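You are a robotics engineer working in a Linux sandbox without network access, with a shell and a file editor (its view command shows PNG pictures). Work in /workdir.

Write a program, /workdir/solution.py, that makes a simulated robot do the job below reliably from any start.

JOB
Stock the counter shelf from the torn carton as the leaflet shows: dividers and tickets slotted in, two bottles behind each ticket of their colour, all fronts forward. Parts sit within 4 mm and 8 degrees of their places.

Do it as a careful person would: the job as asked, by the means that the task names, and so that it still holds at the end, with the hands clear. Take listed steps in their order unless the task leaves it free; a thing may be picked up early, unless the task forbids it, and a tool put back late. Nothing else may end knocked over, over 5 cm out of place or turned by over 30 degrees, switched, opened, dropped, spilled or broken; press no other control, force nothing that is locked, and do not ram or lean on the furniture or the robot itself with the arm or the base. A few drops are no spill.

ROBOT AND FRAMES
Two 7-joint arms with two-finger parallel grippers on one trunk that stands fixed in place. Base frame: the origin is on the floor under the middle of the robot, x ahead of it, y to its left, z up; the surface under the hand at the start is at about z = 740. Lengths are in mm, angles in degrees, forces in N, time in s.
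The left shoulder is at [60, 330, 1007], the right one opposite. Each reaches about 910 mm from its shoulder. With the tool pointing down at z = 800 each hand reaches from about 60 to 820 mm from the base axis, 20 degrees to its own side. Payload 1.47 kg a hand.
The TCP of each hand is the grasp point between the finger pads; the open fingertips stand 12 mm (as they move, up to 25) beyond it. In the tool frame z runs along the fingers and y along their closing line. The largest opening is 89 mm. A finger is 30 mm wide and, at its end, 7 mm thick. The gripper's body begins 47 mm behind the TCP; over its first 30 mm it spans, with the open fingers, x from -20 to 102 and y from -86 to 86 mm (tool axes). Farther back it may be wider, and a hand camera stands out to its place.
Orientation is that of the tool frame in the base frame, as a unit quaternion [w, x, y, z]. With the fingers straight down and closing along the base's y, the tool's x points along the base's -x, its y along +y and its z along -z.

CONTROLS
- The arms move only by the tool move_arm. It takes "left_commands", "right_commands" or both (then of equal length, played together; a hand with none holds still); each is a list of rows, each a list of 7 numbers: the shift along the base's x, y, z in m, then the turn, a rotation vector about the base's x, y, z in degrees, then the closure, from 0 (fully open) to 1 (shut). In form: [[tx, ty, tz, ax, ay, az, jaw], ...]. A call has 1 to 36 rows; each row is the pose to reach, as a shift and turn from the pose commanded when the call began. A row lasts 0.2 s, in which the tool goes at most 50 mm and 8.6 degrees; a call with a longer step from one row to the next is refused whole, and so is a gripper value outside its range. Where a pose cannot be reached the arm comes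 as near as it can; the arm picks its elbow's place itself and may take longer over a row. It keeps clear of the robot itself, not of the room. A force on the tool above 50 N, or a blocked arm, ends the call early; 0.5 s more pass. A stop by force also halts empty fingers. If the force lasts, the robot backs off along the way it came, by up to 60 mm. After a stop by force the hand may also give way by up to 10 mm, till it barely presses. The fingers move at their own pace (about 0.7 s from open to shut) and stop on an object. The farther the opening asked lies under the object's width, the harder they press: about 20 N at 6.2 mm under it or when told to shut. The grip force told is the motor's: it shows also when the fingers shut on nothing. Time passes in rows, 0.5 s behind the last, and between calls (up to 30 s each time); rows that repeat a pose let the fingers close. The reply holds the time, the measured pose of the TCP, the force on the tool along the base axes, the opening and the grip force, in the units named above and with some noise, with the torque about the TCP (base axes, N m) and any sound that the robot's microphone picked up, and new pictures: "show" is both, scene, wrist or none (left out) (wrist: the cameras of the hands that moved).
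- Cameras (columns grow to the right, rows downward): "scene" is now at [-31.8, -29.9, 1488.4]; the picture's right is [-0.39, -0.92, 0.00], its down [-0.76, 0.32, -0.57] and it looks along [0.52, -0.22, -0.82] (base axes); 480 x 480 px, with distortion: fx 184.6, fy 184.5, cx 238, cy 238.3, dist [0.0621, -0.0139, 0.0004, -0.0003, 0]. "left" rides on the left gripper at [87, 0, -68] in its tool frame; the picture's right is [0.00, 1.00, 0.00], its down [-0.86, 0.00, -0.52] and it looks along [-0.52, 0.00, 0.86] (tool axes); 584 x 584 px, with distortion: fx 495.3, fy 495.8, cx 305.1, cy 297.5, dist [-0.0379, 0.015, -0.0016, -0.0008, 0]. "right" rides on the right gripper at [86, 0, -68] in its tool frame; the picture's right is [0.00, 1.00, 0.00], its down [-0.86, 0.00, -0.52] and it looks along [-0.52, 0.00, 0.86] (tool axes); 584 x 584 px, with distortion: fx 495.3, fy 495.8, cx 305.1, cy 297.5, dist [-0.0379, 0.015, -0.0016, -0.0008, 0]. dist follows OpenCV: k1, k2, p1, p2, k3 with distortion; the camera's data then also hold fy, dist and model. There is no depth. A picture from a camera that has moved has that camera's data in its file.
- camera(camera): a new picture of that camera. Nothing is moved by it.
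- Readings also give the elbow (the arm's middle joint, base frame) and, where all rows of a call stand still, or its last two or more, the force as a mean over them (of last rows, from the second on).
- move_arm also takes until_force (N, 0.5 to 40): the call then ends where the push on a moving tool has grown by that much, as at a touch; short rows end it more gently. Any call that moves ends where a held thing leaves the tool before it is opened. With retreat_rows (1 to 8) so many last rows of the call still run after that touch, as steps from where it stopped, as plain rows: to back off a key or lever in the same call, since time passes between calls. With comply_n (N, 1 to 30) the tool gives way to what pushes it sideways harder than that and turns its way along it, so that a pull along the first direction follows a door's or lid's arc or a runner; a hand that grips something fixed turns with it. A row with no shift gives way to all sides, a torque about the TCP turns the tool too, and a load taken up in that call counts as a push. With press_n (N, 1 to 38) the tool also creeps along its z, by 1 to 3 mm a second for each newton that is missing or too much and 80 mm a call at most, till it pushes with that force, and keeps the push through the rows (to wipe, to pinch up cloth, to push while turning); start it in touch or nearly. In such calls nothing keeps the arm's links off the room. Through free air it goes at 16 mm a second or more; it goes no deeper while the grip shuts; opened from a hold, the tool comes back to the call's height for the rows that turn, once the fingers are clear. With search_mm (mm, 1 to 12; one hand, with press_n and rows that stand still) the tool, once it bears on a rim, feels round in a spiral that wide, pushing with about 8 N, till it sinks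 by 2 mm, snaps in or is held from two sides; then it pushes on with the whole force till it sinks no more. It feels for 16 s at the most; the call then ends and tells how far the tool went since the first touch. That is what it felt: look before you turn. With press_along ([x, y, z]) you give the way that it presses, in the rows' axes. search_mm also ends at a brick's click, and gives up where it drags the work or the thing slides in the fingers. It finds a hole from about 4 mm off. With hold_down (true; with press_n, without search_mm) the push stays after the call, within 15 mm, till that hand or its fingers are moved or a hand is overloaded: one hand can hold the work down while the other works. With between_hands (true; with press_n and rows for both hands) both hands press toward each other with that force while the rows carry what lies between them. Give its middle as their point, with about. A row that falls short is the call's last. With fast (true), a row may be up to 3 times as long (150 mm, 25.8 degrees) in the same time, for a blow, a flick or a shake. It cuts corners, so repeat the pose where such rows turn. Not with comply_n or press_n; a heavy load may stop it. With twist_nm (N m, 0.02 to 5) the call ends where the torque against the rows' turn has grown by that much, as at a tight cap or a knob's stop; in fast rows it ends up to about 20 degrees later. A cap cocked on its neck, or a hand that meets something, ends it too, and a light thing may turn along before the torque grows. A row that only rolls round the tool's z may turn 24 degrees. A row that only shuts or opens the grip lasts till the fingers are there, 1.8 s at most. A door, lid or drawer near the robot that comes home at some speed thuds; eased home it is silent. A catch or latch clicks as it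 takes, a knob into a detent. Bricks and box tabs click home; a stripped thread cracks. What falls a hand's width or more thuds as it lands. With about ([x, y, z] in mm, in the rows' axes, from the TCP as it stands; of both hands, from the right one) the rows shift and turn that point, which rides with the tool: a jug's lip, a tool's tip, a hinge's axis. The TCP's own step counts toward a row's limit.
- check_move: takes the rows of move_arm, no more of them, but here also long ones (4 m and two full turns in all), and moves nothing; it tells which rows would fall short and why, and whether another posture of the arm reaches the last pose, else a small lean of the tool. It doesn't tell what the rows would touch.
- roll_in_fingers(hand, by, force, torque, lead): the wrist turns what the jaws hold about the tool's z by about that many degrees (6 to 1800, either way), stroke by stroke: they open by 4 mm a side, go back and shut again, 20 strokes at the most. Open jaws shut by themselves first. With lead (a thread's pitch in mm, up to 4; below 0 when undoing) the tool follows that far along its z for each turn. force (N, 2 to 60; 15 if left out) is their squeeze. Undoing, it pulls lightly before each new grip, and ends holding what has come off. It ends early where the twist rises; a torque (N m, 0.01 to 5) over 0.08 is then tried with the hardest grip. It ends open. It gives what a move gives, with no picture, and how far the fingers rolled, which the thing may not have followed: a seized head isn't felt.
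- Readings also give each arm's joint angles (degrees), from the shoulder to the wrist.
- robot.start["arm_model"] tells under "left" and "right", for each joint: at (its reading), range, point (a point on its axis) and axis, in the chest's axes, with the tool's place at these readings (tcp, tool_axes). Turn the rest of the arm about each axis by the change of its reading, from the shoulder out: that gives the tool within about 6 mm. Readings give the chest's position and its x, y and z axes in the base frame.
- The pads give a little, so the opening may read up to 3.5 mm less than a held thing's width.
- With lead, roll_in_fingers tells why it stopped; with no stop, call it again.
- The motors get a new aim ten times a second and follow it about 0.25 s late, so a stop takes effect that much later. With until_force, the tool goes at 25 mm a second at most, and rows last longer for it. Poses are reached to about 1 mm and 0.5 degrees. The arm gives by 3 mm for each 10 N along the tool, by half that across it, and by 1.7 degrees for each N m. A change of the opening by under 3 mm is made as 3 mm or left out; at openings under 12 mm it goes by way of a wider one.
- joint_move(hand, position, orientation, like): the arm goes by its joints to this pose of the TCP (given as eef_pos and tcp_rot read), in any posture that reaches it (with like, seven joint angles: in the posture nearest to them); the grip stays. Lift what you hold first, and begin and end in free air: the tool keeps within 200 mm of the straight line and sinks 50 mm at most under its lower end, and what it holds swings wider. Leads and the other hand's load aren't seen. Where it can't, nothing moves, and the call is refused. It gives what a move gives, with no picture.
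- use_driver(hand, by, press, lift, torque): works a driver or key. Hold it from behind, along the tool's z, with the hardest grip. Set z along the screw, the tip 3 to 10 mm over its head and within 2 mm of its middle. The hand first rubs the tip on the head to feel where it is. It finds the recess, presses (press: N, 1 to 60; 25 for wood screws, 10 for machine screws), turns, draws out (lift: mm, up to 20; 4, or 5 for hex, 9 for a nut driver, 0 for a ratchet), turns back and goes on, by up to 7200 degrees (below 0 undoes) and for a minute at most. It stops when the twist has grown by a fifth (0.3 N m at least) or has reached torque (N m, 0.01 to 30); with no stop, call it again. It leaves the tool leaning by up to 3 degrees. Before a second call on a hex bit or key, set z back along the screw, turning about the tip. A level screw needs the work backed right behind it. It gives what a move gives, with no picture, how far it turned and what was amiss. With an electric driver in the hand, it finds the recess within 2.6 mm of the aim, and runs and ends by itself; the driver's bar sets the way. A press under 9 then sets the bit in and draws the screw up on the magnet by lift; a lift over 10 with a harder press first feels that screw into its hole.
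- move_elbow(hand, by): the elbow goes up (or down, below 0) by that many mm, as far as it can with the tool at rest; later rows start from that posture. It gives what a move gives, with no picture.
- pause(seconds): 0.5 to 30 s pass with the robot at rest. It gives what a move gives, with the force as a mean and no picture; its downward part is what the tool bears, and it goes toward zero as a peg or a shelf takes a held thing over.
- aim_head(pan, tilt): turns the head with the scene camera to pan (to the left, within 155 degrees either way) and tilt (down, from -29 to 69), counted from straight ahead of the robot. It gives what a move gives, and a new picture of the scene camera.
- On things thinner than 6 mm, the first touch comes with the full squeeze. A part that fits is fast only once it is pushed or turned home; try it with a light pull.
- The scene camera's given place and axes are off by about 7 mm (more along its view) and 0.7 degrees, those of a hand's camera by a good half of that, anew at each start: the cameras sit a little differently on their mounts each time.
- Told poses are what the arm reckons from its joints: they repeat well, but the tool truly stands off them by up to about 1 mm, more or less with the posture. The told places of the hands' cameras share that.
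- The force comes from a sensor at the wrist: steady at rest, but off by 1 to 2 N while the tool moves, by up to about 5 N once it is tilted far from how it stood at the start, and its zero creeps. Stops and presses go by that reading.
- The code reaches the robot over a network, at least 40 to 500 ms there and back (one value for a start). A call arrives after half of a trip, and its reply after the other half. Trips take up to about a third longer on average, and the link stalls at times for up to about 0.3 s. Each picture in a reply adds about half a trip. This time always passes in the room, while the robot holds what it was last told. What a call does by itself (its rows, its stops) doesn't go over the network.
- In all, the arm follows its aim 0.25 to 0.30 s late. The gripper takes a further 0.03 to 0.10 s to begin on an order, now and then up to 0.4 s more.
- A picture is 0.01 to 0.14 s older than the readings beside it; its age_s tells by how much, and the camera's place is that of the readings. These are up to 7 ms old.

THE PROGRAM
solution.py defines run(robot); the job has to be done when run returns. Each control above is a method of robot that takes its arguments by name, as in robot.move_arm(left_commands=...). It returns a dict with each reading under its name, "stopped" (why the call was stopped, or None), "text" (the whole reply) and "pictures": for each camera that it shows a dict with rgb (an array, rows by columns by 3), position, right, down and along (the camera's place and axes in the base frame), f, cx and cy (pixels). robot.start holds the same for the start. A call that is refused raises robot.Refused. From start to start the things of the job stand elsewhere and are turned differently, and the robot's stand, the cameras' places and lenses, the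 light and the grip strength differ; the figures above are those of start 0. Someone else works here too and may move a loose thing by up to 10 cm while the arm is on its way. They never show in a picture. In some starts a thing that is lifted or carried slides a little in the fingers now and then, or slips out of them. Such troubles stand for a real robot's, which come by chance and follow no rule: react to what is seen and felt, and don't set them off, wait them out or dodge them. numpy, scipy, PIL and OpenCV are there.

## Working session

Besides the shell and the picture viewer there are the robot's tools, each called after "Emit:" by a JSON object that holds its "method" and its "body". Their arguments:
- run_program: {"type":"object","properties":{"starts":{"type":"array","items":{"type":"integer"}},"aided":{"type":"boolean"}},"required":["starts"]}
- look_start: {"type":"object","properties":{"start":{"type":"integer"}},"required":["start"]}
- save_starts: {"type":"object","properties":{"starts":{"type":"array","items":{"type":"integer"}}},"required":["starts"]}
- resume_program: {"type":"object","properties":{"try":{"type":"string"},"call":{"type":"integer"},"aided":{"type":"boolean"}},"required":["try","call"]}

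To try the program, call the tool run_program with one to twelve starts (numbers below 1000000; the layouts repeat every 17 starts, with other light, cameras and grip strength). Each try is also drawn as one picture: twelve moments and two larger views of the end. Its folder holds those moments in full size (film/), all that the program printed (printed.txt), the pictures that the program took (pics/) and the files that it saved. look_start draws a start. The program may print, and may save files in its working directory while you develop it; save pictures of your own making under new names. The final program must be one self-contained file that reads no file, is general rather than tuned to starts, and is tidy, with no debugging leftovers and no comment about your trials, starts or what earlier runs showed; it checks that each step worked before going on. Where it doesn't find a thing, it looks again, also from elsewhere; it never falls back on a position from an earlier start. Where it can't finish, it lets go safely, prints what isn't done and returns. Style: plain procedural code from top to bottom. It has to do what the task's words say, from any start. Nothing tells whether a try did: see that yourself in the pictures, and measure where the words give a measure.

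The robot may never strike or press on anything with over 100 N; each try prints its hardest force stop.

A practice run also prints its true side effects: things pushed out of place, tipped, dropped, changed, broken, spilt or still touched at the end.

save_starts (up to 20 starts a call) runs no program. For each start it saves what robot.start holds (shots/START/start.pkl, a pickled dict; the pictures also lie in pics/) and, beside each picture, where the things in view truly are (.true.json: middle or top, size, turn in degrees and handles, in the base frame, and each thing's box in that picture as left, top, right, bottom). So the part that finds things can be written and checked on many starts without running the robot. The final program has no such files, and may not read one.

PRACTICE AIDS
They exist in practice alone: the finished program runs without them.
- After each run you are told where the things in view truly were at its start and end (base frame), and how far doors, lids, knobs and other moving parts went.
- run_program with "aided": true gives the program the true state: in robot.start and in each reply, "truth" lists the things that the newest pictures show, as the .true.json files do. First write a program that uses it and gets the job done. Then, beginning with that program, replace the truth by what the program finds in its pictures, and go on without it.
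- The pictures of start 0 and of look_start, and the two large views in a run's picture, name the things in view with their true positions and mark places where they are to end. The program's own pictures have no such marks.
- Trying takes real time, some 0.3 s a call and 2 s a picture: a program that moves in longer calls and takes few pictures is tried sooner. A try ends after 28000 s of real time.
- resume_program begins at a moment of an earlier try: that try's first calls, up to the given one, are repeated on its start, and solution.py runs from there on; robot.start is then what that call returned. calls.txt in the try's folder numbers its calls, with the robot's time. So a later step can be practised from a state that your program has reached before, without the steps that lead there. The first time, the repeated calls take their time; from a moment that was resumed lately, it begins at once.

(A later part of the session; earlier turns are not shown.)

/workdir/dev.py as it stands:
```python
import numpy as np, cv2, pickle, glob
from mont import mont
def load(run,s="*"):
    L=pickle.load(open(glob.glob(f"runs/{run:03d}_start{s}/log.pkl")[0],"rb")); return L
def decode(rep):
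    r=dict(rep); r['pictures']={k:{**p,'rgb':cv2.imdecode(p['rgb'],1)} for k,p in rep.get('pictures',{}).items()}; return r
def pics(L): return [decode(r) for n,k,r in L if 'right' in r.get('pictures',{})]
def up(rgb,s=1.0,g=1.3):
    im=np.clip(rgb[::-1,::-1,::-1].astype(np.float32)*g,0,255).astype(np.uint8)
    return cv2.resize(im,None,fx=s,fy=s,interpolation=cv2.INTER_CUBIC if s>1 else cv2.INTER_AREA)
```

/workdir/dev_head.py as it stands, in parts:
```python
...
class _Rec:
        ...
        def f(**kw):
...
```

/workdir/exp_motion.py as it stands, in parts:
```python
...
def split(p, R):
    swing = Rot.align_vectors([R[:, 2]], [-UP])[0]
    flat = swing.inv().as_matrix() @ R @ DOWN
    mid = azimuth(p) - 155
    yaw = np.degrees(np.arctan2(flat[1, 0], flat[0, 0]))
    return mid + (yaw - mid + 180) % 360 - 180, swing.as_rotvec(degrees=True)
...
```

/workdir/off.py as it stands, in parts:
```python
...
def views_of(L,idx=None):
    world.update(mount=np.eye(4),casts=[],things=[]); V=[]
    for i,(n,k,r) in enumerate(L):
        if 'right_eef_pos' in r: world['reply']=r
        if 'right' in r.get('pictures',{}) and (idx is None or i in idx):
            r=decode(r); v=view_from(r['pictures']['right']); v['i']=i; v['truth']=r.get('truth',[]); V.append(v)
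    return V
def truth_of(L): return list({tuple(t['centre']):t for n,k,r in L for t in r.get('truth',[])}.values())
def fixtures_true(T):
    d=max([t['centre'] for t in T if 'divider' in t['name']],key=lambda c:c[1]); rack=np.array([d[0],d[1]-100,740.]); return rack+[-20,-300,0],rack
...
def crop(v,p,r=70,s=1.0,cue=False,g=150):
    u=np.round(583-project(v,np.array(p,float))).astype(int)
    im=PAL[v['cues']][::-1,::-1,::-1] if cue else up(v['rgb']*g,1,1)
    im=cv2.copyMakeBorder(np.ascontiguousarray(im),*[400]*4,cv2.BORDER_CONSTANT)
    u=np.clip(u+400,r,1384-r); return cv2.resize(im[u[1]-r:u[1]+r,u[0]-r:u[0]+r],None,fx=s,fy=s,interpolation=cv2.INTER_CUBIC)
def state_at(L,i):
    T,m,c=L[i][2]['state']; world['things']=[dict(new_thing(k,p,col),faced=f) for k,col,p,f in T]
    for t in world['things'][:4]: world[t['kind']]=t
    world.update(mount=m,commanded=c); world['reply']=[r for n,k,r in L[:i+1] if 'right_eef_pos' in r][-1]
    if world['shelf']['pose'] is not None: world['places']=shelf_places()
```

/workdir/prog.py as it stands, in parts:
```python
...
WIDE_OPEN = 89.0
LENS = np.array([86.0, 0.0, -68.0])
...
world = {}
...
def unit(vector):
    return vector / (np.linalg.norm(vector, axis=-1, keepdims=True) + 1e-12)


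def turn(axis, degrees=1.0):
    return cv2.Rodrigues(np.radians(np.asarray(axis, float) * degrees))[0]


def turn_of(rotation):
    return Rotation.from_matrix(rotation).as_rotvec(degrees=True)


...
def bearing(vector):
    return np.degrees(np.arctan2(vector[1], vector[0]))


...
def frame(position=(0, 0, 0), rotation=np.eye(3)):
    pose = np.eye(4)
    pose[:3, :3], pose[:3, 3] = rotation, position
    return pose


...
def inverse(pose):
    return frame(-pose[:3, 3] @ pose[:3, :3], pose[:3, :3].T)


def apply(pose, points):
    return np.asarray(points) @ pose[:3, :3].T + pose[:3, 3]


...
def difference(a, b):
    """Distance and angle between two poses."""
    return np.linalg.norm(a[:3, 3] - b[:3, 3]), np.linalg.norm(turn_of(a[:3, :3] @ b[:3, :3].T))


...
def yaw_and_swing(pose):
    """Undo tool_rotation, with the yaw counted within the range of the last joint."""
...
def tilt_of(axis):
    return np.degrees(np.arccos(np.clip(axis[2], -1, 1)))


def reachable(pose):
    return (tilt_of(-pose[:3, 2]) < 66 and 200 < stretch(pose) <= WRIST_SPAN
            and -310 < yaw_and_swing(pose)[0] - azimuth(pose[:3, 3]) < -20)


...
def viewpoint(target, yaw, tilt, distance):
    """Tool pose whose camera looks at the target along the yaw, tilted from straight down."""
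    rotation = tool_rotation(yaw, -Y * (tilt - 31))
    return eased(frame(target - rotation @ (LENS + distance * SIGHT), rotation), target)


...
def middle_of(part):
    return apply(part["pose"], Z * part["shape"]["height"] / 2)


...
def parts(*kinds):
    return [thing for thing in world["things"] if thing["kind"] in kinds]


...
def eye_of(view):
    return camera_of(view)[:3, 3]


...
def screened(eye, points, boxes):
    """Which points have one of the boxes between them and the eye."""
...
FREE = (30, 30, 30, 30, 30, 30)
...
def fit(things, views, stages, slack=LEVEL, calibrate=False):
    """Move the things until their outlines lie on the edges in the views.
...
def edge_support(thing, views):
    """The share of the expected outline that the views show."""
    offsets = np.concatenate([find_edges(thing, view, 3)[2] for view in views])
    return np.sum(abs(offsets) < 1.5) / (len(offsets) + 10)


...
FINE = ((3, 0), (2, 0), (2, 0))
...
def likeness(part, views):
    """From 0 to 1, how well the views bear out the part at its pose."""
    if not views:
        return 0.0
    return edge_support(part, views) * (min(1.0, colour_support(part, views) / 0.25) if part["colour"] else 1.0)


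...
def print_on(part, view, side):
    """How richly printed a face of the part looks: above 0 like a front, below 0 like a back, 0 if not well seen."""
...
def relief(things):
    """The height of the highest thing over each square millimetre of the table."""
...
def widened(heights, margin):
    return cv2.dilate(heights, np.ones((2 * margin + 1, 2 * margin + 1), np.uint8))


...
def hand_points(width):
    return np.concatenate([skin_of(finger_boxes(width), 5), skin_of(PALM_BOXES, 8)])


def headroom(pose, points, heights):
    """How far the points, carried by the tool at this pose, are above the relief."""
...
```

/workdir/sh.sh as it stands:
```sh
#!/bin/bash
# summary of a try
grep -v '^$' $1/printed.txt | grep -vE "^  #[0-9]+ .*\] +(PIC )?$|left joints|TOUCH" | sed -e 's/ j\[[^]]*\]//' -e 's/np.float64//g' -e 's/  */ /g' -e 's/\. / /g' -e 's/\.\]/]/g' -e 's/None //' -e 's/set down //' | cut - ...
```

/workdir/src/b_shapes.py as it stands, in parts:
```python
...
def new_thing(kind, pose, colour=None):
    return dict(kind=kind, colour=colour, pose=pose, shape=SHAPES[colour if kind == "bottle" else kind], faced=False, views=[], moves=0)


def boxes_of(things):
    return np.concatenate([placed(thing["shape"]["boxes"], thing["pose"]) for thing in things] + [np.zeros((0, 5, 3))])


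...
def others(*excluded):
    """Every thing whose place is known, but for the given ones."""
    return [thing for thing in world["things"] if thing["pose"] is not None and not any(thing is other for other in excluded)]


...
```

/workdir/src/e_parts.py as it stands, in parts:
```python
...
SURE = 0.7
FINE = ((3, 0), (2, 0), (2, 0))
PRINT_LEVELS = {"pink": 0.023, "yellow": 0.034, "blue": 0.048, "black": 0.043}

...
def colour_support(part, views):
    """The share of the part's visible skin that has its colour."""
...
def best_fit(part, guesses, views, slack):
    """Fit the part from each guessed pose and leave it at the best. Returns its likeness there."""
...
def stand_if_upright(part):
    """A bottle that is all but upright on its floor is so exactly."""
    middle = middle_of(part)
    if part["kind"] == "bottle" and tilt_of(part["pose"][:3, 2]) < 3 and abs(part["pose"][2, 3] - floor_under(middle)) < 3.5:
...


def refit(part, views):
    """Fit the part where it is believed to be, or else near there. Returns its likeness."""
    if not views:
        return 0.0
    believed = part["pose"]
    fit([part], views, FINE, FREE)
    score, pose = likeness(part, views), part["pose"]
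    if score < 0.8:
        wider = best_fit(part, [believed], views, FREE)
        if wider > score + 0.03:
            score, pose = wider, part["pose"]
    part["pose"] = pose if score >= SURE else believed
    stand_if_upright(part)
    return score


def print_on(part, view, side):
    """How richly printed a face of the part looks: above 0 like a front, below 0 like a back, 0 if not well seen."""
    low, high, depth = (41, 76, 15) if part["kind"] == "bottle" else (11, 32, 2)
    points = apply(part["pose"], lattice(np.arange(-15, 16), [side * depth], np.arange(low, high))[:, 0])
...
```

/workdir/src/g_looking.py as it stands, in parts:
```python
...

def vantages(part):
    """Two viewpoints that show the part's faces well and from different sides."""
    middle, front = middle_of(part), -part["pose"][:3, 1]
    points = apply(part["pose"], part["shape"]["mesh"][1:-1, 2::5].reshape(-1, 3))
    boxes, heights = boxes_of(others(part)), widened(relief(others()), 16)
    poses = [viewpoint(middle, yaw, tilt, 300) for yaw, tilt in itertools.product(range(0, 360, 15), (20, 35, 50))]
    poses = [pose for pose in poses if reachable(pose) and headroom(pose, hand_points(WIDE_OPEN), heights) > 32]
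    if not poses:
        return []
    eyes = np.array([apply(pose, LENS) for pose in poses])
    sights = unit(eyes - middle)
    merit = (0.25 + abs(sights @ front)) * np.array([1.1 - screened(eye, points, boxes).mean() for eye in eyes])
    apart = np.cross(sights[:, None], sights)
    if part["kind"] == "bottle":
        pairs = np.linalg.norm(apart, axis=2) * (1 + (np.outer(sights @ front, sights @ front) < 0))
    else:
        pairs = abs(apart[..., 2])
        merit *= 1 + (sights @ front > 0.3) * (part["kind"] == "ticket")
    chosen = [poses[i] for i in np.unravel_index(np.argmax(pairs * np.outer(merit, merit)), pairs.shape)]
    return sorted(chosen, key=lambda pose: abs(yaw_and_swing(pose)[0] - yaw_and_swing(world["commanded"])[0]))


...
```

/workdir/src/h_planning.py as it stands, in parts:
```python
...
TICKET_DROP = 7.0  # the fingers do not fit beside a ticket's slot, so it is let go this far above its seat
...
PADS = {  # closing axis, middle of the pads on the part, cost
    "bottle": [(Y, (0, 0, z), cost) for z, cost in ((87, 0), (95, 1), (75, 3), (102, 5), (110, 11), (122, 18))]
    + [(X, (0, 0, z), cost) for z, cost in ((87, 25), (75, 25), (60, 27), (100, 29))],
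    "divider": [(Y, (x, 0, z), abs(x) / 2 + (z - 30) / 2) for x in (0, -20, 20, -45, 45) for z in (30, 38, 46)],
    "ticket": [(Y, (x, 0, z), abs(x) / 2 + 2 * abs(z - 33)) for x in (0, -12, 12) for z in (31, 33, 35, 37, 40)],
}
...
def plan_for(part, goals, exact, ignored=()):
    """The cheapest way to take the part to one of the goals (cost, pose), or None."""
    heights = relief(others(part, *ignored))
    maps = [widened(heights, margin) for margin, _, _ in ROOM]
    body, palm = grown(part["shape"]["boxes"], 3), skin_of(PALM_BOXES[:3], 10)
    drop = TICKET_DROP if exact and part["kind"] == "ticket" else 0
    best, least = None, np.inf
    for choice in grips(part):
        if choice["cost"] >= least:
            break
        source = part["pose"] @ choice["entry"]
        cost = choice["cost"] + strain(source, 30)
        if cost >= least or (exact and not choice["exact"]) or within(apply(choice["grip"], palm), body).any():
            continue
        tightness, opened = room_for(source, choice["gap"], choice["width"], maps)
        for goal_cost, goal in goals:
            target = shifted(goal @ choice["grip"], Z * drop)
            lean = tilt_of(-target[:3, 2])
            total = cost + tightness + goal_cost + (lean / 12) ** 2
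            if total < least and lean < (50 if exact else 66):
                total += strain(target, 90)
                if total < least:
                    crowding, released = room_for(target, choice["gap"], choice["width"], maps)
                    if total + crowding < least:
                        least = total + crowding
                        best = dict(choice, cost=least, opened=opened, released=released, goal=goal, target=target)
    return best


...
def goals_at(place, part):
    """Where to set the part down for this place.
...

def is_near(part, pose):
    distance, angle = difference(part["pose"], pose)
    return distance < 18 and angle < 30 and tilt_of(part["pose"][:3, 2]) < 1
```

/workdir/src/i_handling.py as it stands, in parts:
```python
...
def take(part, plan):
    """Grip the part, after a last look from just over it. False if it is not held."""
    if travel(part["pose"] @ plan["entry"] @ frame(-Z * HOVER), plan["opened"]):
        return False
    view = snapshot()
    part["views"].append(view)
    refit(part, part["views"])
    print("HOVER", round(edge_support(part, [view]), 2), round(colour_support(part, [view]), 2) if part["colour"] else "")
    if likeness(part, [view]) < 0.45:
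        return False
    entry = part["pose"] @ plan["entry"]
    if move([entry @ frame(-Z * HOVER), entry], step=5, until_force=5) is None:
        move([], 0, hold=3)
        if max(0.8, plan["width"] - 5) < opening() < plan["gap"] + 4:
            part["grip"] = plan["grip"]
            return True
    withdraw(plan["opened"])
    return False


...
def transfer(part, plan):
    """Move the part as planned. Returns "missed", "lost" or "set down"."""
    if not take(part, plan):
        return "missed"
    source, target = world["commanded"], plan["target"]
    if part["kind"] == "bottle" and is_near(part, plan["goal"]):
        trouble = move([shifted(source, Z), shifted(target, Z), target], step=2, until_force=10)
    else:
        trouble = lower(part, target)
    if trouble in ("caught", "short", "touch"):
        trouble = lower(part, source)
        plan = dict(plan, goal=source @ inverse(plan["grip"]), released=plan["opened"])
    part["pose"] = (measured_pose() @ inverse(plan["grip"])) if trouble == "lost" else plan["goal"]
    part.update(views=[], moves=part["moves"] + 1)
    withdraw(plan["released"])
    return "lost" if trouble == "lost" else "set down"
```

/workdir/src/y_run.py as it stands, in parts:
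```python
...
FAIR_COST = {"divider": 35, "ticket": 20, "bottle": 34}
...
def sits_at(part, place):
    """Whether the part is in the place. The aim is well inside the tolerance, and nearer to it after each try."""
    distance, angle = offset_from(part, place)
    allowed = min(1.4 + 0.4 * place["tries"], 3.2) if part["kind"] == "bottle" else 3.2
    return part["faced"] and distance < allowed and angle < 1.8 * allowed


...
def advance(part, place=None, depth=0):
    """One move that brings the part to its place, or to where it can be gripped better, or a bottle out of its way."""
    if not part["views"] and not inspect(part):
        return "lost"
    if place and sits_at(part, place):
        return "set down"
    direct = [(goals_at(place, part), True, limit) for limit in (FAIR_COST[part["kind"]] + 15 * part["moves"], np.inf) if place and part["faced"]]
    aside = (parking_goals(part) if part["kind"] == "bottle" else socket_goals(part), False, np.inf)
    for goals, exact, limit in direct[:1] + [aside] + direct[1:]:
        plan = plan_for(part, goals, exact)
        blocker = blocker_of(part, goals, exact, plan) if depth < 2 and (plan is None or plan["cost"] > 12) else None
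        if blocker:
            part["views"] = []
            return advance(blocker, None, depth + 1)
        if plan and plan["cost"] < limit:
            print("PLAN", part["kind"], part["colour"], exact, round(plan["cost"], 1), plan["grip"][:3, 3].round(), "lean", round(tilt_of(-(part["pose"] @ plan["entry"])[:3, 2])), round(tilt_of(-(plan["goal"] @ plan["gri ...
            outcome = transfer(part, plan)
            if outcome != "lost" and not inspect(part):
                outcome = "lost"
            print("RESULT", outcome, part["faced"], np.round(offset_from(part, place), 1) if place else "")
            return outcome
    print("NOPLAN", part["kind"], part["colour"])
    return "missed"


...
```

```bash
cd /workdir && for s in 9 7 0 4; do echo == $s; ./sh.sh runs/016_start$s | grep -v "^divider True" | grep -v "^Not done" | cut -c1-260; done
```

```text
== 9

ticket pink True 0.0 [ 0 0 46] lean 1 0 24 24 [ 539 -144 760] | H 0.68 0.67 | D -0.3 | R True [1 1.4]
ticket yellow True 11.3 [ 3 0 49] lean 16 15 24 24 [ 539 -214 760] | H 0.83 0.0 | R missed True [258.5 1.1]
ticket yellow True 5.4 [ 2 0 48] lean 10 10 24 24 [ 539 -214 760] | H 0.87 0.64 | D 0.0 | R True [1.4 1.6]
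ticket blue True 0.0 [ 0 0 46] lean 1 0 24 24 [ 539 -284 760] | H 0.81 0.67 | D -0.6 | R True [0.6 1.3]
ticket black False 0.0 [ 0 0 46] lean 2 0 24 24 [561 -22 748] | H 0.81 0.33 | D -0.6 | R True [333 1.1]
ticket black True 0.0 [ 0 0 46] lean 1 0 24 24 [ 539 -354 760] | H 0.82 0.33 | D 0.3 | R True [0.8 1.5]
bottle pink True 1.6 [-1 0 99] lean 5 5 51 51 [ 638 -144 770] | H 0.75 0.6 | D touch 0.4 | R True [0.8 0.7]
bottle yellow True 0.4 [ 0 0 100] lean 0 0 51 51 [ 638 -214 770] | H 0.73 0.84 | D touch -0.2 | R True [1.7 0.5]
bottle blue False 24.2 [ 5 0 121] lean 25 25 50 50 [ 460 -640 740] | H 0.6 0.9 | D touch 0.4 | R True [398.7 92.1]
bottle blue True 0.0 [ 0 0 100] lean 0 0 51 51 [ 638 -284 770] | H 0.64 0.66 | D touch 0.2 | R True [0.9 2.1]
bottle black True 0.0 [ 0 0 100] lean 0 0 51 51 [ 638 -354 770] | H 0.7 0.77 | D touch -0.0 | R True [0.7 2.4]
bottle pink True 18.8 [ 0 0 108] lean 0 0 51 38 [ 582 -144 770] | H 0.73 0.94 | D touch 0.2 | R True [10.5 0.5]
bottle pink False 14.6 [ 0 0 108] lean 0 0 38 51 [ 400 -140 740] | H 0.73 0.89 | D touch -0.1 | R True [194.1 91 ]
bottle pink True 18.8 [ 0 0 108] lean 0 0 51 38 [ 582 -144 770] | H 0.53 0.94 | D touch -0.4 | R True [10.3 0.2]
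bottle pink False 14.6 [ 0 0 108] lean 0 0 38 51 [ 400 -140 740] | H 0.74 0.9 | D touch 0.5 | R True [194.5 91.1]
bottle pink True 18.8 [ 0 0 108] lean 0 0 51 38 [ 582 -144 770] | H 0.55 0.94 | D touch -0.0 | R True [10.2 0.9]
bottle pink False 14.6 [ 0 0 108] lean 0 0 38 51 [ 400 -140 740] | H 0.73 0.89 | D touch 0.3 | R True [194.2 91 ]
REVIEW | divider 0.94 [0.7 0.2] | divider 0.95 [0.5 0.2] | divider 0.94 [0.4 0.1] | ticket blue 0.94 [0.7 0.2] | ticket pink 0.97 [0.9 0.5] | ticket black 0.91 [1.2 1.5] | ticket yellow 0.93 [1.6 2.5] | bottle pink 0.91 [0.8 1.4] | bottle pink 0.87 [139.6 96.1
CPU 50
== 7

bottle blue False 2.2 [ 0 0 100] lean 0 0 51 51 [ 400 -100 740] | H 0.61 0.75 | D touch -0.1 | R True 
ticket pink True 0.0 [ 0 0 46] lean 1 0 24 24 [538 -46 759] | H 0.83 0.67 | D -0.7 | R True [0.9 1.4]
ticket yellow False 31.5 [18 0 48] lean 31 30 24 24 [610 77 748] | H 0.76 0.0 | R missed True [258.3 1.4]
ticket yellow False 17.3 [ 6 0 44] lean 30 30 24 24 [610 77 748] | H 0.87 0.0 | R missed True [258.4 1.3]
ticket yellow False 17.3 [ 6 0 44] lean 30 30 24 24 [610 77 748] | H 0.87 0.0 | R missed True [258 1.4]
ticket yellow False 13.5 [ 5 0 45] lean 25 25 24 24 [610 77 748] | H 0.81 0.0 | R missed True [258.2 1.2]
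ticket yellow False 17.3 [ 6 0 44] lean 30 30 24 24 [610 77 748] | H 0.87 0.0 | R missed True [258.1 1.4]
ticket yellow False 13.5 [ 5 0 45] lean 25 25 24 24 [610 77 748] | H 0.87 0.0 | R missed True [258.4 1.4]
REVIEW | divider 0.94 [0.6 0.3] | divider 0.89 [0.2 0.1] | divider 0.9 [0.4 0.1] | ticket blue 0.76 [125.9 0.2] | ticket pink 0.96 [0.4 0.3] | ticket black 0.29 [126.8 0 ] | ticket yellow 0.9 [145 1.1] | bottle pink 0.92 [296 153.2] | bottle pink 0.89 [267.3 1
CPU 40
== 0

ticket pink True 0.5 [ 0 0 46] lean 8 0 24 24 [ 538 -194 760] | H 0.48 0.6 | D -0.5 | R True [1.2 1.2]
bottle pink False 3.2 [ 0 0 108] lean 0 0 51 51 [ 400 -160 740] | H 0.61 0.79 | D touch -0.2 | R True 
ticket yellow True 0.0 [ 0 0 46] lean 1 0 24 24 [ 538 -264 760] | H 0.79 0.67 | D 0.0 | R True [1 1.2]
ticket blue True 0.0 [ 0 0 46] lean 2 0 24 24 [ 538 -334 760] | H 0.72 0.6 | D 0.4 | R True [0.8 0.9]
ticket black False 0.0 [ 0 0 46] lean 2 0 24 24 [560 -71 748] | H 0.81 0.0 | R missed True [354.6 1.5]
bottle yellow False 3.1 [ 0 0 100] lean 0 0 51 51 [ 400 -380 740] | H 0.63 0.76 | D touch 0.6 | R True 
ticket black True 0.0 [ 0 0 46] lean 1 0 24 24 [ 539 -404 760] | H 0.51 0.0 | R missed True [354.8 1.6]
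ticket black True 0.0 [ 0 0 46] lean 1 0 24 24 [ 539 -404 760] | H 0.84 0.0 | R missed True [354.8 1.6]
ticket black True 0.0 [ 0 0 46] lean 1 0 24 24 [ 539 -404 760] | H 0.61 0.0 | R missed True [354.5 1.4]
REVIEW | divider 0.92 [0.7 0.1] | divider 0.89 [0.5 0.2] | divider 0.89 [1.2 0.3] | ticket blue 0.91 [0.7 0.9] | ticket pink 0.95 [0.8 0.4] | ticket black 0.8 [128.3 5 ] | ticket yellow 0.88 [0.6 0.6] | bottle pink 0.0 [144.4 88.2] | bottle pink 0.93 [302.4 16
CPU 34
== 4

ticket pink True 0.0 [ 0 0 46] lean 1 0 24 24 [487 -95 759] | H 0.83 0.67 | D 0.5 | R True [1.1 1 ]
ticket yellow True 4.5 [ 1 0 48] lean 6 5 24 24 [ 487 -165 759] | H 0.87 0.67 | D 1.1 | R True [3.1 1.3]
ticket blue True 0.0 [ 0 0 46] lean 2 0 24 24 [ 487 -235 759] | H 0.81 0.67 | D 0.9 | R True [0.8 0.9]
ticket yellow True 11.1 [ 0 0 50] lean 4 0 18 24 [ 487 -165 759] | H 0.82 0.67 | D 0.9 | R True [3.1 1.5]
ticket blue True 8.1 [ 0 0 50] lean 3 0 24 24 [ 487 -235 759] | H 0.85 0.6 | D 0.8 | R True [1.1 1 ]
ticket black False 0.0 [ 0 0 46] lean 1 0 24 24 [508 27 748] | H 0.69 0.0 | R missed True [355.1 3.4]
ticket black True 7.1 [ 0 0 46] lean 3 0 24 13 [ 487 -305 759] | H 0.53 0.0 | R missed True [354.6 2.1]
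ticket black True 7.0 [ 0 0 46] lean 2 0 24 13 [ 487 -305 759] | H 0.66 0.0 | R missed True [354.8 2.2]
ticket black True 7.0 [ 0 0 46] lean 2 0 24 13 [ 487 -305 759] | H 0.65 0.0 | R missed True [354.8 2 ]
ticket black True 7.0 [ 0 0 46] lean 2 0 24 13 [ 487 -305 759] | H 0.69 0.0 | R missed True [354.8 1.9]
REVIEW | divider 0.92 [0.3 0.1] | divider 0.89 [0.3 0.2] | divider 0.84 [0.5 0.1] | ticket blue 0.86 [2.8 2.4] | ticket pink 0.93 [0.8 0.4] | ticket black 0.81 [128.8 0.3] | ticket yellow 0.87 [1.6 6.9] | bottle pink 0.85 [169.4 179.9] | bottle pink 0.87 [ 82.
CPU 31
```

```bash
cd /workdir && cat > t5.py <<'E'
from off import *
import sys
for run,s in (('013',7),('013',9),('014',7),('015',9),('016',9),('016',7),('016',0),('016',4)):
    L=load(run,s); T=truth_of(L[:1]); sh,ra=fixtures_true(T)
    state_at(L,len(L)-1)
    print(run,s,np.round(world['shelf']['pose'][:3,3]-sh,1),round(bearing(world['shelf']['pose'][:3,0]),2),np.round(world['rack']['pose'][:3,3]-ra,1),round(bearing(world['rack']['pose'][:3,0]),2),np.round(world['carton']['pose'][:3,3]-sh,1),round(bearing(world['carton']['pose'][:3,0]),1),np.round(world['mount'][:3,3],1),np.round(turn_of(world['mount'][:3,:3]),2))
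L=load('016',4); idx=[i for i,(n,k,r) in enumerate(L) if 'right' in r.get('pictures',{})][-5:]
V=views_of(L,idx); state_at(L,len(L)-1)
t=[p for p in parts('ticket') if p['colour']=='yellow'][0]
print(turn_of(t['pose'][:3,:3]@turn(Z,90)), middle_of(t))
ims=[crop(v,middle_of(t),60,3.0) for v in V]
cv2.imwrite('v/a.png',np.hstack(ims[:4]))
E
python3 t5.py
```

```text
Traceback (most recent call last):
  File "/workdir/t5.py", line 4, in <module>
    L=load(run,s); T=truth_of(L[:1]); sh,ra=fixtures_true(T)
  File "/workdir/dev.py", line 4, in load
    L=pickle.load(open(glob.glob(f"runs/{run:03d}_start{s}/log.pkl")[0],"rb")); return L
                                        ^^^^^^^^^
ValueError: Unknown format code 'd' for object of type 'str'
```

View /workdir/v/a.png

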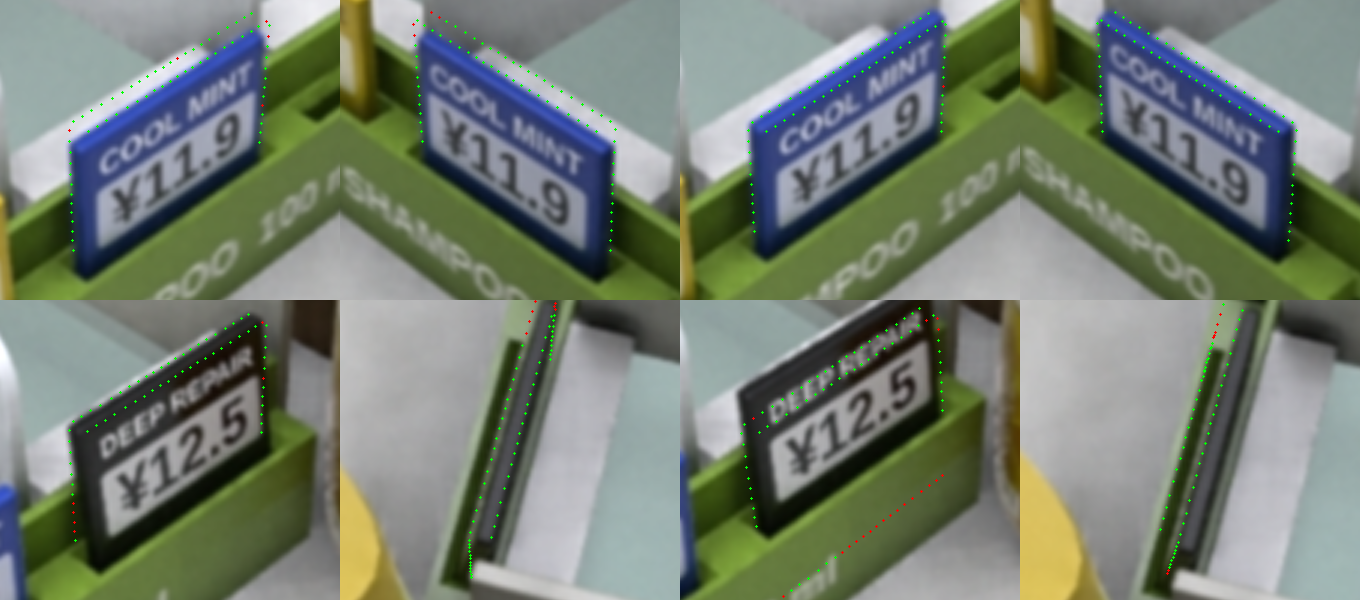

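```bash
cd /workdir && sed -i "s/'0\([0-9]*\)'/\1/g" t5.py && python3 t5.py
```

```text
13 7 [-0.4 -1.2 -0.3] -0.04 [-0.2 -1.4 -0.2] -0.02 [  33. -344.    0.] -1.5 [3.3 0.9 1.6] [-0.14  0.11  0.15]
13 9 [0.9 0.6 0.1] 0.07 [ 0.5  0.5 -0. ] 0.09 [  57. -324.    0.] 0.0 [ 1.3  4.3 -0.8] [0.17 0.14 0.15]Traceback (most recent call last):
  File "/workdir/t5.py", line 6, in <module>
    print(run,s,np.round(world['shelf']['pose'][:3,3]-sh,1),round(bearing(world['shelf']['pose'][:3,0]),2),np.round(world['rack']['pose'][:3,3]-ra,1),round(bearing(world['rack']['pose'][:3,0]),2),np.round(world['carton']['pose'][:3,3]-sh,1),round(bearing(world['carton']['pose'][:3,0]),1),np.round(world['mount'][:3,3],1),np.round(turn_of(world['mount'][:3,:3]),2))
                                                                                                                                                                                                                                                                                                          ~~~~~~~~~~~~~~^^^^^^
TypeError: 'NoneType' object is not subscriptable
```

```bash
cd /workdir && sed -i "s/(14,7),//" t5.py && python3 t5.py
```

```text
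13 7 [-0.4 -1.2 -0.3] -0.04 [-0.2 -1.4 -0.2] -0.02 [  33. -344.    0.] -1.5 [3.3 0.9 1.6] [-0.14  0.11  0.15]
13 9 [0.9 0.6 0.1] 0.07 [ 0.5  0.5 -0. ] 0.09 [  57. -324.    0.] 0.0 [ 1.3  4.3 -0.8] [0.17 0.14 0.15]
15 9 [ 0.8  0.7 -0.2] 0.09 [ 0.5  0.5 -0.2] 0.09 [  57. -324.    0.] 0.0 [ 1.2  4.  -0.6] [0.15 0.14 0.14]
16 9 [0.8 0.7 0.2] 0.06 [0.5 0.6 0.1] 0.07 [  57. -324.    0.] 0.0 [ 1.2  4.2 -0.9] [0.15 0.13 0.16]
16 7 [-0.4 -1.3 -0.3] -0.04 [-0.2 -1.5 -0.3] -0.0 [  33. -344.    0.] -1.5 [3.3 1.  1.5] [-0.13  0.11  0.15]
16 0 [-0.   0.9  0.2] 0.05 [-0.2  0.9  0.5] -0.01 [  37. -314.    0.] 0.0 [ 2.2 -0.8 -1.4] [ 0.18  0.03 -0.24]
16 4 [-1.5 -0.3 -0.2] 0.02 [-1.6 -0.5 -0.2] 0.04 [  47. -318.    0.] 0.0 [ 2.5  1.2 -1.3] [ 0.14 -0.25 -0.42]
[ 0.67463194 -1.13016438  0.7310026 ] [ 484.82633024 -165.10121751  778.58838897]
```

View /workdir/v/a.png

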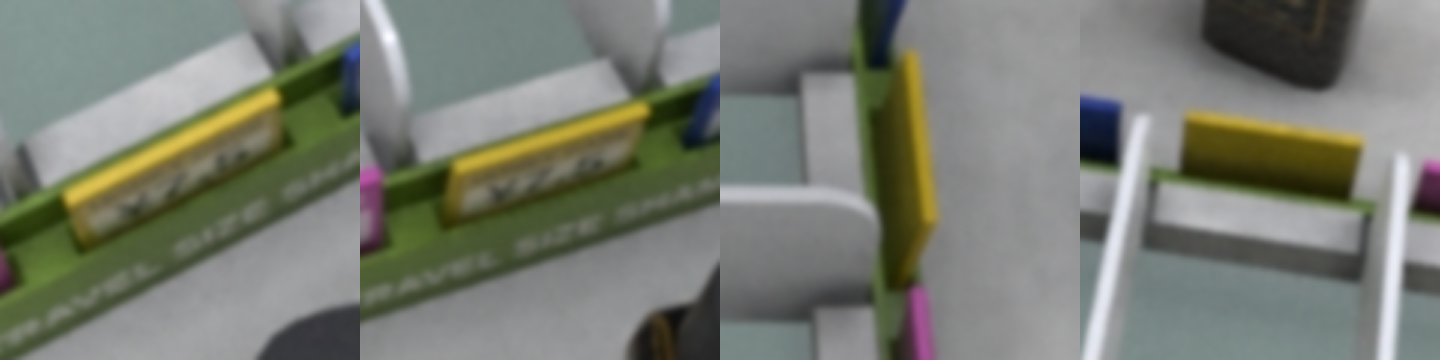

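```bash
cd /workdir && ls runs/016_start4 && cat > t6.py <<'E'
from off import *
import re
run,s=16,4
L=load(run,s)
txt=open(f'runs/{run:03d}_start{s}/printed.txt').read().split('\n')
# the two pictures before each RESULT of a ticket
last=0;kind=None;ev=[]
for l in txt:
    m=re.match(r'  #(\d+)',l)
    if m: last=int(m[1])
    if l.startswith('PLAN'): kind=l.split()[1:3]; 
    if l.startswith('PLAN ticket black False'): ev.append((kind,last,'before'))
    if l.startswith('RESULT') and kind[0]=='ticket': ev.append((kind,last,l))
pics=[i for i,(n,k,r) in enumerate(L) if 'right' in r.get('pictures',{})]
for kind,last,l in ev[:7]:
    idx=[i for i in pics if i<=last+1][-2:]
    V=views_of(L,idx); state_at(L,idx[0])
    t=[p for p in parts('ticket') if p['colour']==kind[1]][0]; P=t['pose']
    print(kind,l,[round(float(unit(eye_of(v)-middle_of(t))@-P[:3,1]),2) for v in V],[round(print_on(t,v,-1),2) for v in V])
    for g in (np.eye(4),frame(rotation=turn(X,6)),frame(rotation=turn(X,-6)),frame(Z*6)):
        t['pose']=P@g; fit([t],V,FINE,FREE)
        d=inverse(P)@t['pose']
        print('   ',round(likeness(t,V),2),np.round(apply(d,Z*21.5)-Z*21.5,1),np.round(turn_of(d[:3,:3]),1))
E
python3 t6.py
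```

```text
calls.txt
film
film.png
log.pkl
pics
printed.txt
solution.py
['ticket', 'pink'] RESULT set down True [1.1 1. ] [0.54, 0.77] [np.float32(1.39), np.float32(1.68)]
    0.9 [0.3 1.  0. ] [ 0.9 -0.2 -0.1]
    0.75 [ 0.3 -2.  -1.6] [-1.2  0.7  0.7]
    0.77 [0.3 0.9 0.7] [-7.7 -0.1 -0.3]
    0.77 [0.4 1.5 3.4] [1.4 0.4 0.6]
['ticket', 'yellow'] RESULT set down True [3.1 1.3] [0.66, 0.39] [np.float32(1.09), 0.0]
    0.69 [ 0.3 -1.1  0.5] [-0.1 -0.1 -0.3]
    0.86 [ 0.1 -0.8 -0.8] [ 7.1 -0.1 -0. ]
    0.43 [ 0.6  1.9 -0.4] [-10.6  -0.1   4.4]
    0.55 [ 0.5 -0.5  5.5] [ 0.2 -3.  -2.5]
['ticket', 'blue'] RESULT set down True [0.8 0.9] [0.74, 0.39] [np.float32(0.8), 0.0]
    0.81 [ 0.  -0.8  0.1] [-0.6 -0.3 -0.6]
    0.94 [-0.1 -0.8 -0.6] [ 7.4 -0.2 -0.4]
    0.58 [ 0.3  2.7 -2.9] [-11.2   1.8   2.9]
    0.48 [ 0.1 -1.3  6.8] [-0.4  0.9 -0.5]
['ticket', 'yellow'] RESULT set down True [3.1 1.5] [0.66, 0.4] [np.float32(1.04), 0.0]
    0.69 [ 0.2 -1.   0.1] [-0.4 -0.9 -1. ]
    0.88 [-0.4 -1.3 -0.3] [ 7.1 -0.4 -0.2]
    0.49 [ 0.4  2.6 -1.8] [-13.5   1.2   3. ]
    0.56 [ 0.1 -0.6  7. ] [ 4.2 -2.2 -3.1]
['ticket', 'blue'] RESULT set down True [1.1 1. ] [0.74, 0.4] [np.float32(0.78), 0.0]
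    0.81 [ 0.  -1.1  0.4] [-1.   0.1 -0.1]
    0.91 [-0.  -1.2 -0.1] [ 6.5 -0.3 -0.1]
    0.51 [ 0.1  2.8 -2.2] [-9.2  1.6  2.5]
    0.48 [ 0.1 -1.2  7.2] [ 0.1  0.9 -1.1]
['ticket', 'black'] before [0.78, 0.44] [0.0, 0.0]
    0.0 [-0.  0.  0.] [0. 0. 0.]
    0.0 [-0.  -2.2 -0.1] [ 6. -0. -0.]
    0.0 [ 0.   2.2 -0.1] [-6.  0.  0.]
    0.0 [-1.  -3.5  3.1] [-21.4  -5.    1.3]
['ticket', 'black'] RESULT missed True [355.1   3.4] [0.55, 0.75] [np.float32(0.83), np.float32(1.17)]
    0.89 [-0.7 -0.3 -0.4] [-2.2  1.2  1.5]
    0.63 [ 0.  -0.9 -1.3] [ 4.3 -2.5 -2.8]
    0.3 [-1.1  2.9  0.6] [-0.8 -0.8 -1. ]
    0.54 [-0.5 -0.2  4.6] [-6.1  1.7  1.6]
```

```bash
cd /workdir && cat > ed.py <<'E'
def sub(p,a,b):
    p='src/'+p; s=open(p).read(); assert s.count(a)==1,(p,s.count(a),a[:60]); open(p,'w').write(s.replace(a,b))
def redef(p,name,new):
    import re
    p='src/'+p; s=open(p).read()
    m=re.search(r'^def '+name+r'\(.*?(?=^\S|\Z)',s.replace('def '+name+'(','def '+name+'(',1),re.S|re.M) 
    i=s.index('def '+name+'('); m=re.compile(r'\n\n+(?=\S)').search(s,i); j=m.start() if m else len(s.rstrip())
    open(p,'w').write(s[:i]+new.strip('\n')+s[j:])
E
python3 - <<'E'
from ed import *
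redef('g_looking.py','vantages','''
def vantages(part):
    """Three viewpoints: one that shows a face of the part well, and two that are as unlike it as can be."""
    middle = middle_of(part)
    points = apply(part["pose"], part["shape"]["mesh"][1:-1, 2::5].reshape(-1, 3))
    boxes, heights = boxes_of(others(part)), widened(relief(others()), 16)
    poses = [viewpoint(middle, yaw, tilt, 300) for yaw, tilt in itertools.product(range(0, 360, 15), (20, 35, 50))]
    poses = [pose for pose in poses if reachable(pose) and headroom(pose, hand_points(WIDE_OPEN), heights) > 32]
    if not poses:
        return []
    eyes = np.array([apply(pose, LENS) for pose in poses])
    sights = unit(eyes - middle)
    frontal = sights @ -part["pose"][:3, 1]
    merit = (0.4 + abs(frontal)) * np.array([1.1 - screened(eye, points, boxes).mean() for eye in eyes])
    chosen = [np.argmax(merit * (1 + 0.2 * np.sign(frontal)))]
    for _ in range(2):
        chosen.append(np.argmax(merit * np.linalg.norm(sights[:, None] - sights[chosen], axis=2).min(1)))
    poses = sorted((poses[i] for i in chosen), key=lambda pose: yaw_and_swing(pose)[0])
    now, low, high = (yaw_and_swing(pose)[0] for pose in (world["commanded"], poses[0], poses[-1]))
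    return poses if abs(now - low) < abs(now - high) else poses[::-1]
''')
redef('e_parts.py','refit','''
def refit(part, views):
    """Fit the part where it is believed to be, or else near there. Returns its likeness."""
    if not views:
        return 0.0
    believed, tried = part["pose"], []
    for change in [np.eye(4)] + PLATE_PLAY * (part["kind"] != "bottle"):
        part["pose"] = believed @ change
        fit([part], views, FINE, FREE)
        tried.append((likeness(part, views), part["pose"]))
    score, pose = max(tried, key=lambda entry: entry[0])
    if score < 0.8:
        wider = best_fit(part, [believed], views, FREE)
        if wider > score + 0.03:
            score, pose = wider, part["pose"]
    part["pose"] = pose if score >= SURE else believed
    stand_if_upright(part)
    return score
''')
sub('e_parts.py','PRINT_LEVELS = ','PLATE_PLAY = [frame(rotation=turn(X, 6)), frame(rotation=turn(X, -6)), frame(Z * 5)]\nPRINT_LEVELS = ')
sub('h_planning.py','(110, 11), (122, 18))]','(110, 11), (122, 18), (134, 26))]')
sub('h_planning.py','(31, 33, 35, 37, 40)]','(31, 33, 35, 37, 40, 43)]')
sub('h_planning.py','''    drop = TICKET_DROP if exact and part["kind"] == "ticket" else 0\n''','''    drop = TICKET_DROP if exact and part["kind"] == "ticket" and not is_near(part, goals[0][1]) else 0\n''')
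redef('h_planning.py','is_near','''
def is_near(part, pose):
    """Whether the part can be eased into the pose without being lifted out."""
    distance, angle = difference(part["pose"], pose)
    if part["kind"] == "bottle":
        return distance < 18 and angle < 30 and tilt_of(part["pose"][:3, 2]) < 1
    return distance < 4 and angle < 14
''')
sub('i_handling.py','''if part["kind"] == "bottle" and is_near(part, plan["goal"]):''','''if is_near(part, plan["goal"]):''')
sub('i_handling.py','''    print("HOVER", round(edge_support(part, [view]), 2), round(colour_support(part, [view]), 2) if part["colour"] else "")
    if likeness(part, [view]) < 0.45:
        return False
''','''    print("HOVER", round(edge_support(part, [view]), 2))
    part["doubted"] = edge_support(part, [view]) < 0.45 and not part["doubted"]
    if part["doubted"]:
        return False
''')
sub('b_shapes.py','faced=False, views=[], moves=0)','\n                faced=False, doubted=False, views=[], moves=0)')
sub('b_shapes.py','else kind], \n','else kind],\n')
sub('y_run.py','''    direct = [(goals_at(place, part), True, limit) for limit in (FAIR_COST[part["kind"]] + 15 * part["moves"], np.inf) if place and part["faced"]]
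''','''    fair = np.inf if place and is_near(part, place["pose"]) else FAIR_COST[part["kind"]] + 15 * part["moves"]
    direct = [(goals_at(place, part), True, limit) for limit in (fair, np.inf) if place and part["faced"]]
''')
sub('y_run.py','''    allowed = min(1.4 + 0.4 * place["tries"], 3.2) if part["kind"] == "bottle" else 3.2
    return part["faced"] and distance < allowed and angle < 1.8 * allowed
''','''    allowed = min((1.4 if part["kind"] == "bottle" else 2.2) + 0.4 * place["tries"], 3.2)
    return part["faced"] and distance < allowed and angle < min(3.5 + 0.9 * place["tries"], 7.7)
''')
E
python3 mk.py; cat > ev.sh <<'E'
#!/bin/bash
# only what is unusual in the tries of one run
for d in runs/$1_start*; do echo "== $d"; ./sh.sh $d 300 | python3 -c "
import sys,re
n=0
for l in sys.stdin.read().split('\n'):
    m=re.search(r'R True \[ *([\d.]+) +([\d.]+) *\]',l); h=re.search(r'H ([\d.]+)',l); d=re.search(r'D (touch )?(-?[\d.]+)',l); c=re.search(r'(True|False) ([\d.]+) \[',l)
    if l.startswith('REVIEW'):
        print('REVIEW',' |'.join(x for x in l.split('|')[1:] if (lambda f:f[0]<0.75 or f[1]>2.2 or f[2]>4)([float(v) for v in re.findall(r'[\d.]+',x)]))); continue
    plain=c and h and float(h[1])>0.5 and 'SEARCH' not in l and (not d or abs(float(d[2]))<1.5) and 'R True' in l and (float(c[2])<20 or not d) and (c[1]=='False' or (m and (float(m[1])<2.2 or 7<float(m[1])<12) and float(m[2])<4))
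    if plain: n+=1
    elif l: print(l)
print(n,'plain moves')
"; done
E
chmod +x ev.sh
```

```text
(no output)
```

Emit:
{"method": "run_program", "body": {"starts": [9,7,0,4], "aided": true}}

```text
start 9: the program ran to its end; ended at 1274 s after 449 calls; force stops 0; side effects: none; picture: runs/017_start9/film.png
truly, at the start (base frame, mm): shelf divider middle [635.0, 150.0, 777.0], turned -90.0 degrees; shelf divider middle [635.0, 108.0, 777.0], turned -90.0 degrees; shelf divider middle [635.0, 66.0, 777.0], turned -90.0 degrees; shelf ticket middle [610.0, -22.0, 769.0], turned -90.0 degrees; travel shampoo middle [566.0, -779.0, 807.0], turned -114.0 degrees; travel shampoo middle [667.0, -675.0, 812.0], turned -61.0 degrees; shelf ticket middle [710.0, -22.0, 769.0], turned -90.0 degrees; travel shampoo middle [746.0, -273.0, 807.0], turned 30.0 degrees; travel shampoo middle [520.0, -405.0, 807.0], turned 144.0 degrees; shelf ticket middle [560.0, -22.0, 769.0], turned -90.0 degrees; travel shampoo middle [789.0, -512.0, 807.0], turned 109.0 degrees; travel shampoo middle [889.0, -594.0, 807.0], turned -160.0 degrees; shelf ticket middle [660.0, -22.0, 769.0], turned -90.0 degrees; travel shampoo middle [711.0, -506.0, 812.0], turned -92.0 degrees; travel shampoo middle [418.0, -526.0, 807.0], turned -112.0 degrees
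truly, at the end (base frame, mm): shelf divider middle [615.0, -319.0, 799.0], turned -90.0 degrees; shelf divider middle [616.0, -250.0, 799.0], turned -90.0 degrees; shelf divider middle [615.0, -180.0, 799.0], turned -90.0 degrees; shelf ticket middle [538.0, -145.0, 782.0], turned -90.0 degrees; travel shampoo middle [593.0, -145.0, 837.0], turned -91.0 degrees; travel shampoo middle [638.0, -145.0, 837.0], turned -91.0 degrees; shelf ticket middle [541.0, -215.0, 782.0], turned -90.0 degrees; travel shampoo middle [639.0, -213.0, 837.0], turned -90.0 degrees; travel shampoo middle [592.0, -215.0, 837.0], turned -92.0 degrees; shelf ticket middle [539.0, -285.0, 781.0], turned -89.0 degrees; travel shampoo middle [639.0, -286.0, 837.0], turned -89.0 degrees; travel shampoo middle [593.0, -285.0, 837.0], turned -93.0 degrees; shelf ticket middle [539.0, -354.0, 781.0], turned -90.0 degrees; travel shampoo middle [639.0, -355.0, 837.0], turned -90.0 degrees; travel shampoo middle [594.0, -354.0, 837.0], turned -94.0 degrees; torn carton middle [651.0, -574.0, 782.0], turned -90.0 degrees

start 7: the program ran to its end; ended at 823 s after 359 calls; force stops 0; side effects: none; picture: runs/017_start7/film.png
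truly, at the start (base frame, mm): shelf divider middle [635.0, 250.0, 777.0], turned -90.0 degrees; shelf divider middle [635.0, 208.0, 777.0], turned -90.0 degrees; shelf divider middle [635.0, 166.0, 777.0], turned -90.0 degrees; shelf ticket middle [610.0, 78.0, 769.0], turned -90.0 degrees; travel shampoo middle [847.0, -424.0, 807.0], turned -81.0 degrees; travel shampoo middle [620.0, -545.0, 812.0], turned -117.0 degrees; shelf ticket middle [710.0, 78.0, 769.0], turned -90.0 degrees; travel shampoo middle [730.0, -420.0, 812.0], turned 50.0 degrees; travel shampoo middle [802.0, -24.0, 807.0], turned -90.0 degrees; shelf ticket middle [560.0, 78.0, 769.0], turned -90.0 degrees; travel shampoo middle [426.0, -205.0, 807.0], turned 99.0 degrees; travel shampoo middle [508.0, -219.0, 807.0], turned -116.0 degrees; shelf ticket middle [660.0, 78.0, 769.0], turned -90.0 degrees; travel shampoo middle [714.0, -551.0, 812.0], turned 175.0 degrees; travel shampoo middle [728.0, -137.0, 807.0], turned 155.0 degrees
truly, at the end (base frame, mm): shelf divider middle [616.0, -220.0, 799.0], turned -90.0 degrees; shelf divider middle [616.0, -150.0, 799.0], turned -90.0 degrees; shelf divider middle [616.0, -80.0, 799.0], turned -90.0 degrees; shelf ticket middle [631.0, 80.0, 757.0], turned -90.0 degrees; travel shampoo middle [847.0, -424.0, 807.0], turned -81.0 degrees; travel shampoo middle [620.0, -545.0, 812.0], turned -117.0 degrees; shelf ticket middle [710.0, 78.0, 769.0], turned -90.0 degrees; travel shampoo middle [730.0, -420.0, 812.0], turned 50.0 degrees; travel shampoo middle [802.0, -24.0, 807.0], turned -90.0 degrees; shelf ticket middle [560.0, 78.0, 769.0], turned -90.0 degrees; travel shampoo middle [426.0, -205.0, 807.0], turned 99.0 degrees; travel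 shampoo middle [401.0, -99.0, 807.0], turned 178.0 degrees; shelf ticket middle [660.0, 78.0, 769.0], turned -90.0 degrees; travel shampoo middle [714.0, -551.0, 812.0], turned 175.0 degrees; travel shampoo middle [728.0, -137.0, 807.0], turned 155.0 degrees; torn carton middle [650.0, -494.0, 782.0], turned -90.0 degrees

start 0: the program ran to its end; ended at 1630 s after 545 calls; force stops 0; side effects: none; picture: runs/017_start0/film.png
truly, at the start (base frame, mm): shelf divider middle [635.0, 100.0, 777.0], turned -90.0 degrees; shelf divider middle [635.0, 58.0, 777.0], turned -90.0 degrees; shelf divider middle [635.0, 16.0, 777.0], turned -90.0 degrees; shelf ticket middle [610.0, -72.0, 769.0], turned -90.0 degrees; travel shampoo middle [506.0, -285.0, 807.0], turned 62.0 degrees; travel shampoo middle [727.0, -694.0, 812.0], turned 70.0 degrees; shelf ticket middle [710.0, -72.0, 769.0], turned -90.0 degrees; travel shampoo middle [865.0, -655.0, 807.0], turned -164.0 degrees; travel shampoo middle [474.0, -391.0, 807.0], turned -68.0 degrees; shelf ticket middle [560.0, -72.0, 769.0], turned -90.0 degrees; travel shampoo middle [425.0, -643.0, 807.0], turned -69.0 degrees; travel shampoo middle [731.0, -535.0, 812.0], turned -154.0 degrees; shelf ticket middle [660.0, -72.0, 769.0], turned -90.0 degrees; travel shampoo middle [749.0, -258.0, 807.0], turned -73.0 degrees; travel shampoo middle [451.0, -485.0, 807.0], turned -135.0 degrees
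truly, at the end (base frame, mm): shelf divider middle [615.0, -369.0, 799.0], turned -90.0 degrees; shelf divider middle [616.0, -299.0, 799.0], turned -90.0 degrees; shelf divider middle [616.0, -229.0, 799.0], turned -90.0 degrees; shelf ticket middle [539.0, -194.0, 781.0], turned -90.0 degrees; travel shampoo middle [637.0, -195.0, 837.0], turned -90.0 degrees; travel shampoo middle [593.0, -195.0, 837.0], turned -91.0 degrees; shelf ticket middle [539.0, -264.0, 781.0], turned -90.0 degrees; travel shampoo middle [593.0, -264.0, 837.0], turned -93.0 degrees; travel shampoo middle [638.0, -265.0, 837.0], turned -90.0 degrees; shelf ticket middle [539.0, -335.0, 781.0], turned -90.0 degrees; travel shampoo middle [593.0, -335.0, 837.0], turned -94.0 degrees; travel shampoo middle [639.0, -334.0, 837.0], turned -90.0 degrees; shelf ticket middle [538.0, -405.0, 782.0], turned -90.0 degrees; travel shampoo middle [638.0, -405.0, 837.0], turned -91.0 degrees; travel shampoo middle [593.0, -404.0, 837.0], turned -94.0 degrees; torn carton middle [651.0, -624.0, 782.0], turned -90.0 degrees

start 4: the program ran to its end; ended at 1573 s after 538 calls; force stops 0; side effects: none; picture: runs/017_start4/film.png
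truly, at the start (base frame, mm): shelf divider middle [585.0, 200.0, 777.0], turned -90.0 degrees; shelf divider middle [585.0, 158.0, 777.0], turned -90.0 degrees; shelf divider middle [585.0, 116.0, 777.0], turned -90.0 degrees; shelf ticket middle [560.0, 28.0, 769.0], turned -90.0 degrees; travel shampoo middle [411.0, -323.0, 807.0], turned 106.0 degrees; travel shampoo middle [579.0, -476.0, 812.0], turned 91.0 degrees; shelf ticket middle [660.0, 28.0, 769.0], turned -90.0 degrees; travel shampoo middle [523.0, -550.0, 812.0], turned 71.0 degrees; travel shampoo middle [699.0, -212.0, 807.0], turned 85.0 degrees; shelf ticket middle [510.0, 28.0, 769.0], turned -90.0 degrees; travel shampoo middle [883.0, -465.0, 807.0], turned 66.0 degrees; travel shampoo middle [537.0, -740.0, 807.0], turned 11.0 degrees; shelf ticket middle [610.0, 28.0, 769.0], turned -90.0 degrees; travel shampoo middle [320.0, -242.0, 807.0], turned 174.0 degrees; travel shampoo middle [398.0, -167.0, 807.0], turned 70.0 degrees
truly, at the end (base frame, mm): shelf divider middle [565.0, -270.0, 799.0], turned -90.0 degrees; shelf divider middle [565.0, -200.0, 799.0], turned -90.0 degrees; shelf divider middle [565.0, -130.0, 799.0], turned -90.0 degrees; shelf ticket middle [489.0, -94.0, 781.0], turned -90.0 degrees; travel shampoo middle [415.0, 13.0, 755.0], turned -87.0 degrees; travel shampoo middle [587.0, -95.0, 837.0], turned -91.0 degrees; shelf ticket middle [489.0, -165.0, 781.0], turned -90.0 degrees; travel shampoo middle [523.0, -550.0, 812.0], turned 71.0 degrees; travel shampoo middle [587.0, -166.0, 837.0], turned -90.0 degrees; shelf ticket middle [488.0, -235.0, 782.0], turned -90.0 degrees; travel shampoo middle [588.0, -237.0, 837.0], turned -90.0 degrees; travel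 shampoo middle [537.0, -740.0, 807.0], turned 11.0 degrees; shelf ticket middle [489.0, -305.0, 781.0], turned -90.0 degrees; travel shampoo middle [320.0, -242.0, 807.0], turned 174.0 degrees; travel shampoo middle [587.0, -305.0, 837.0], turned -91.0 degrees; torn carton middle [601.0, -524.0, 782.0], turned -90.0 degrees
```

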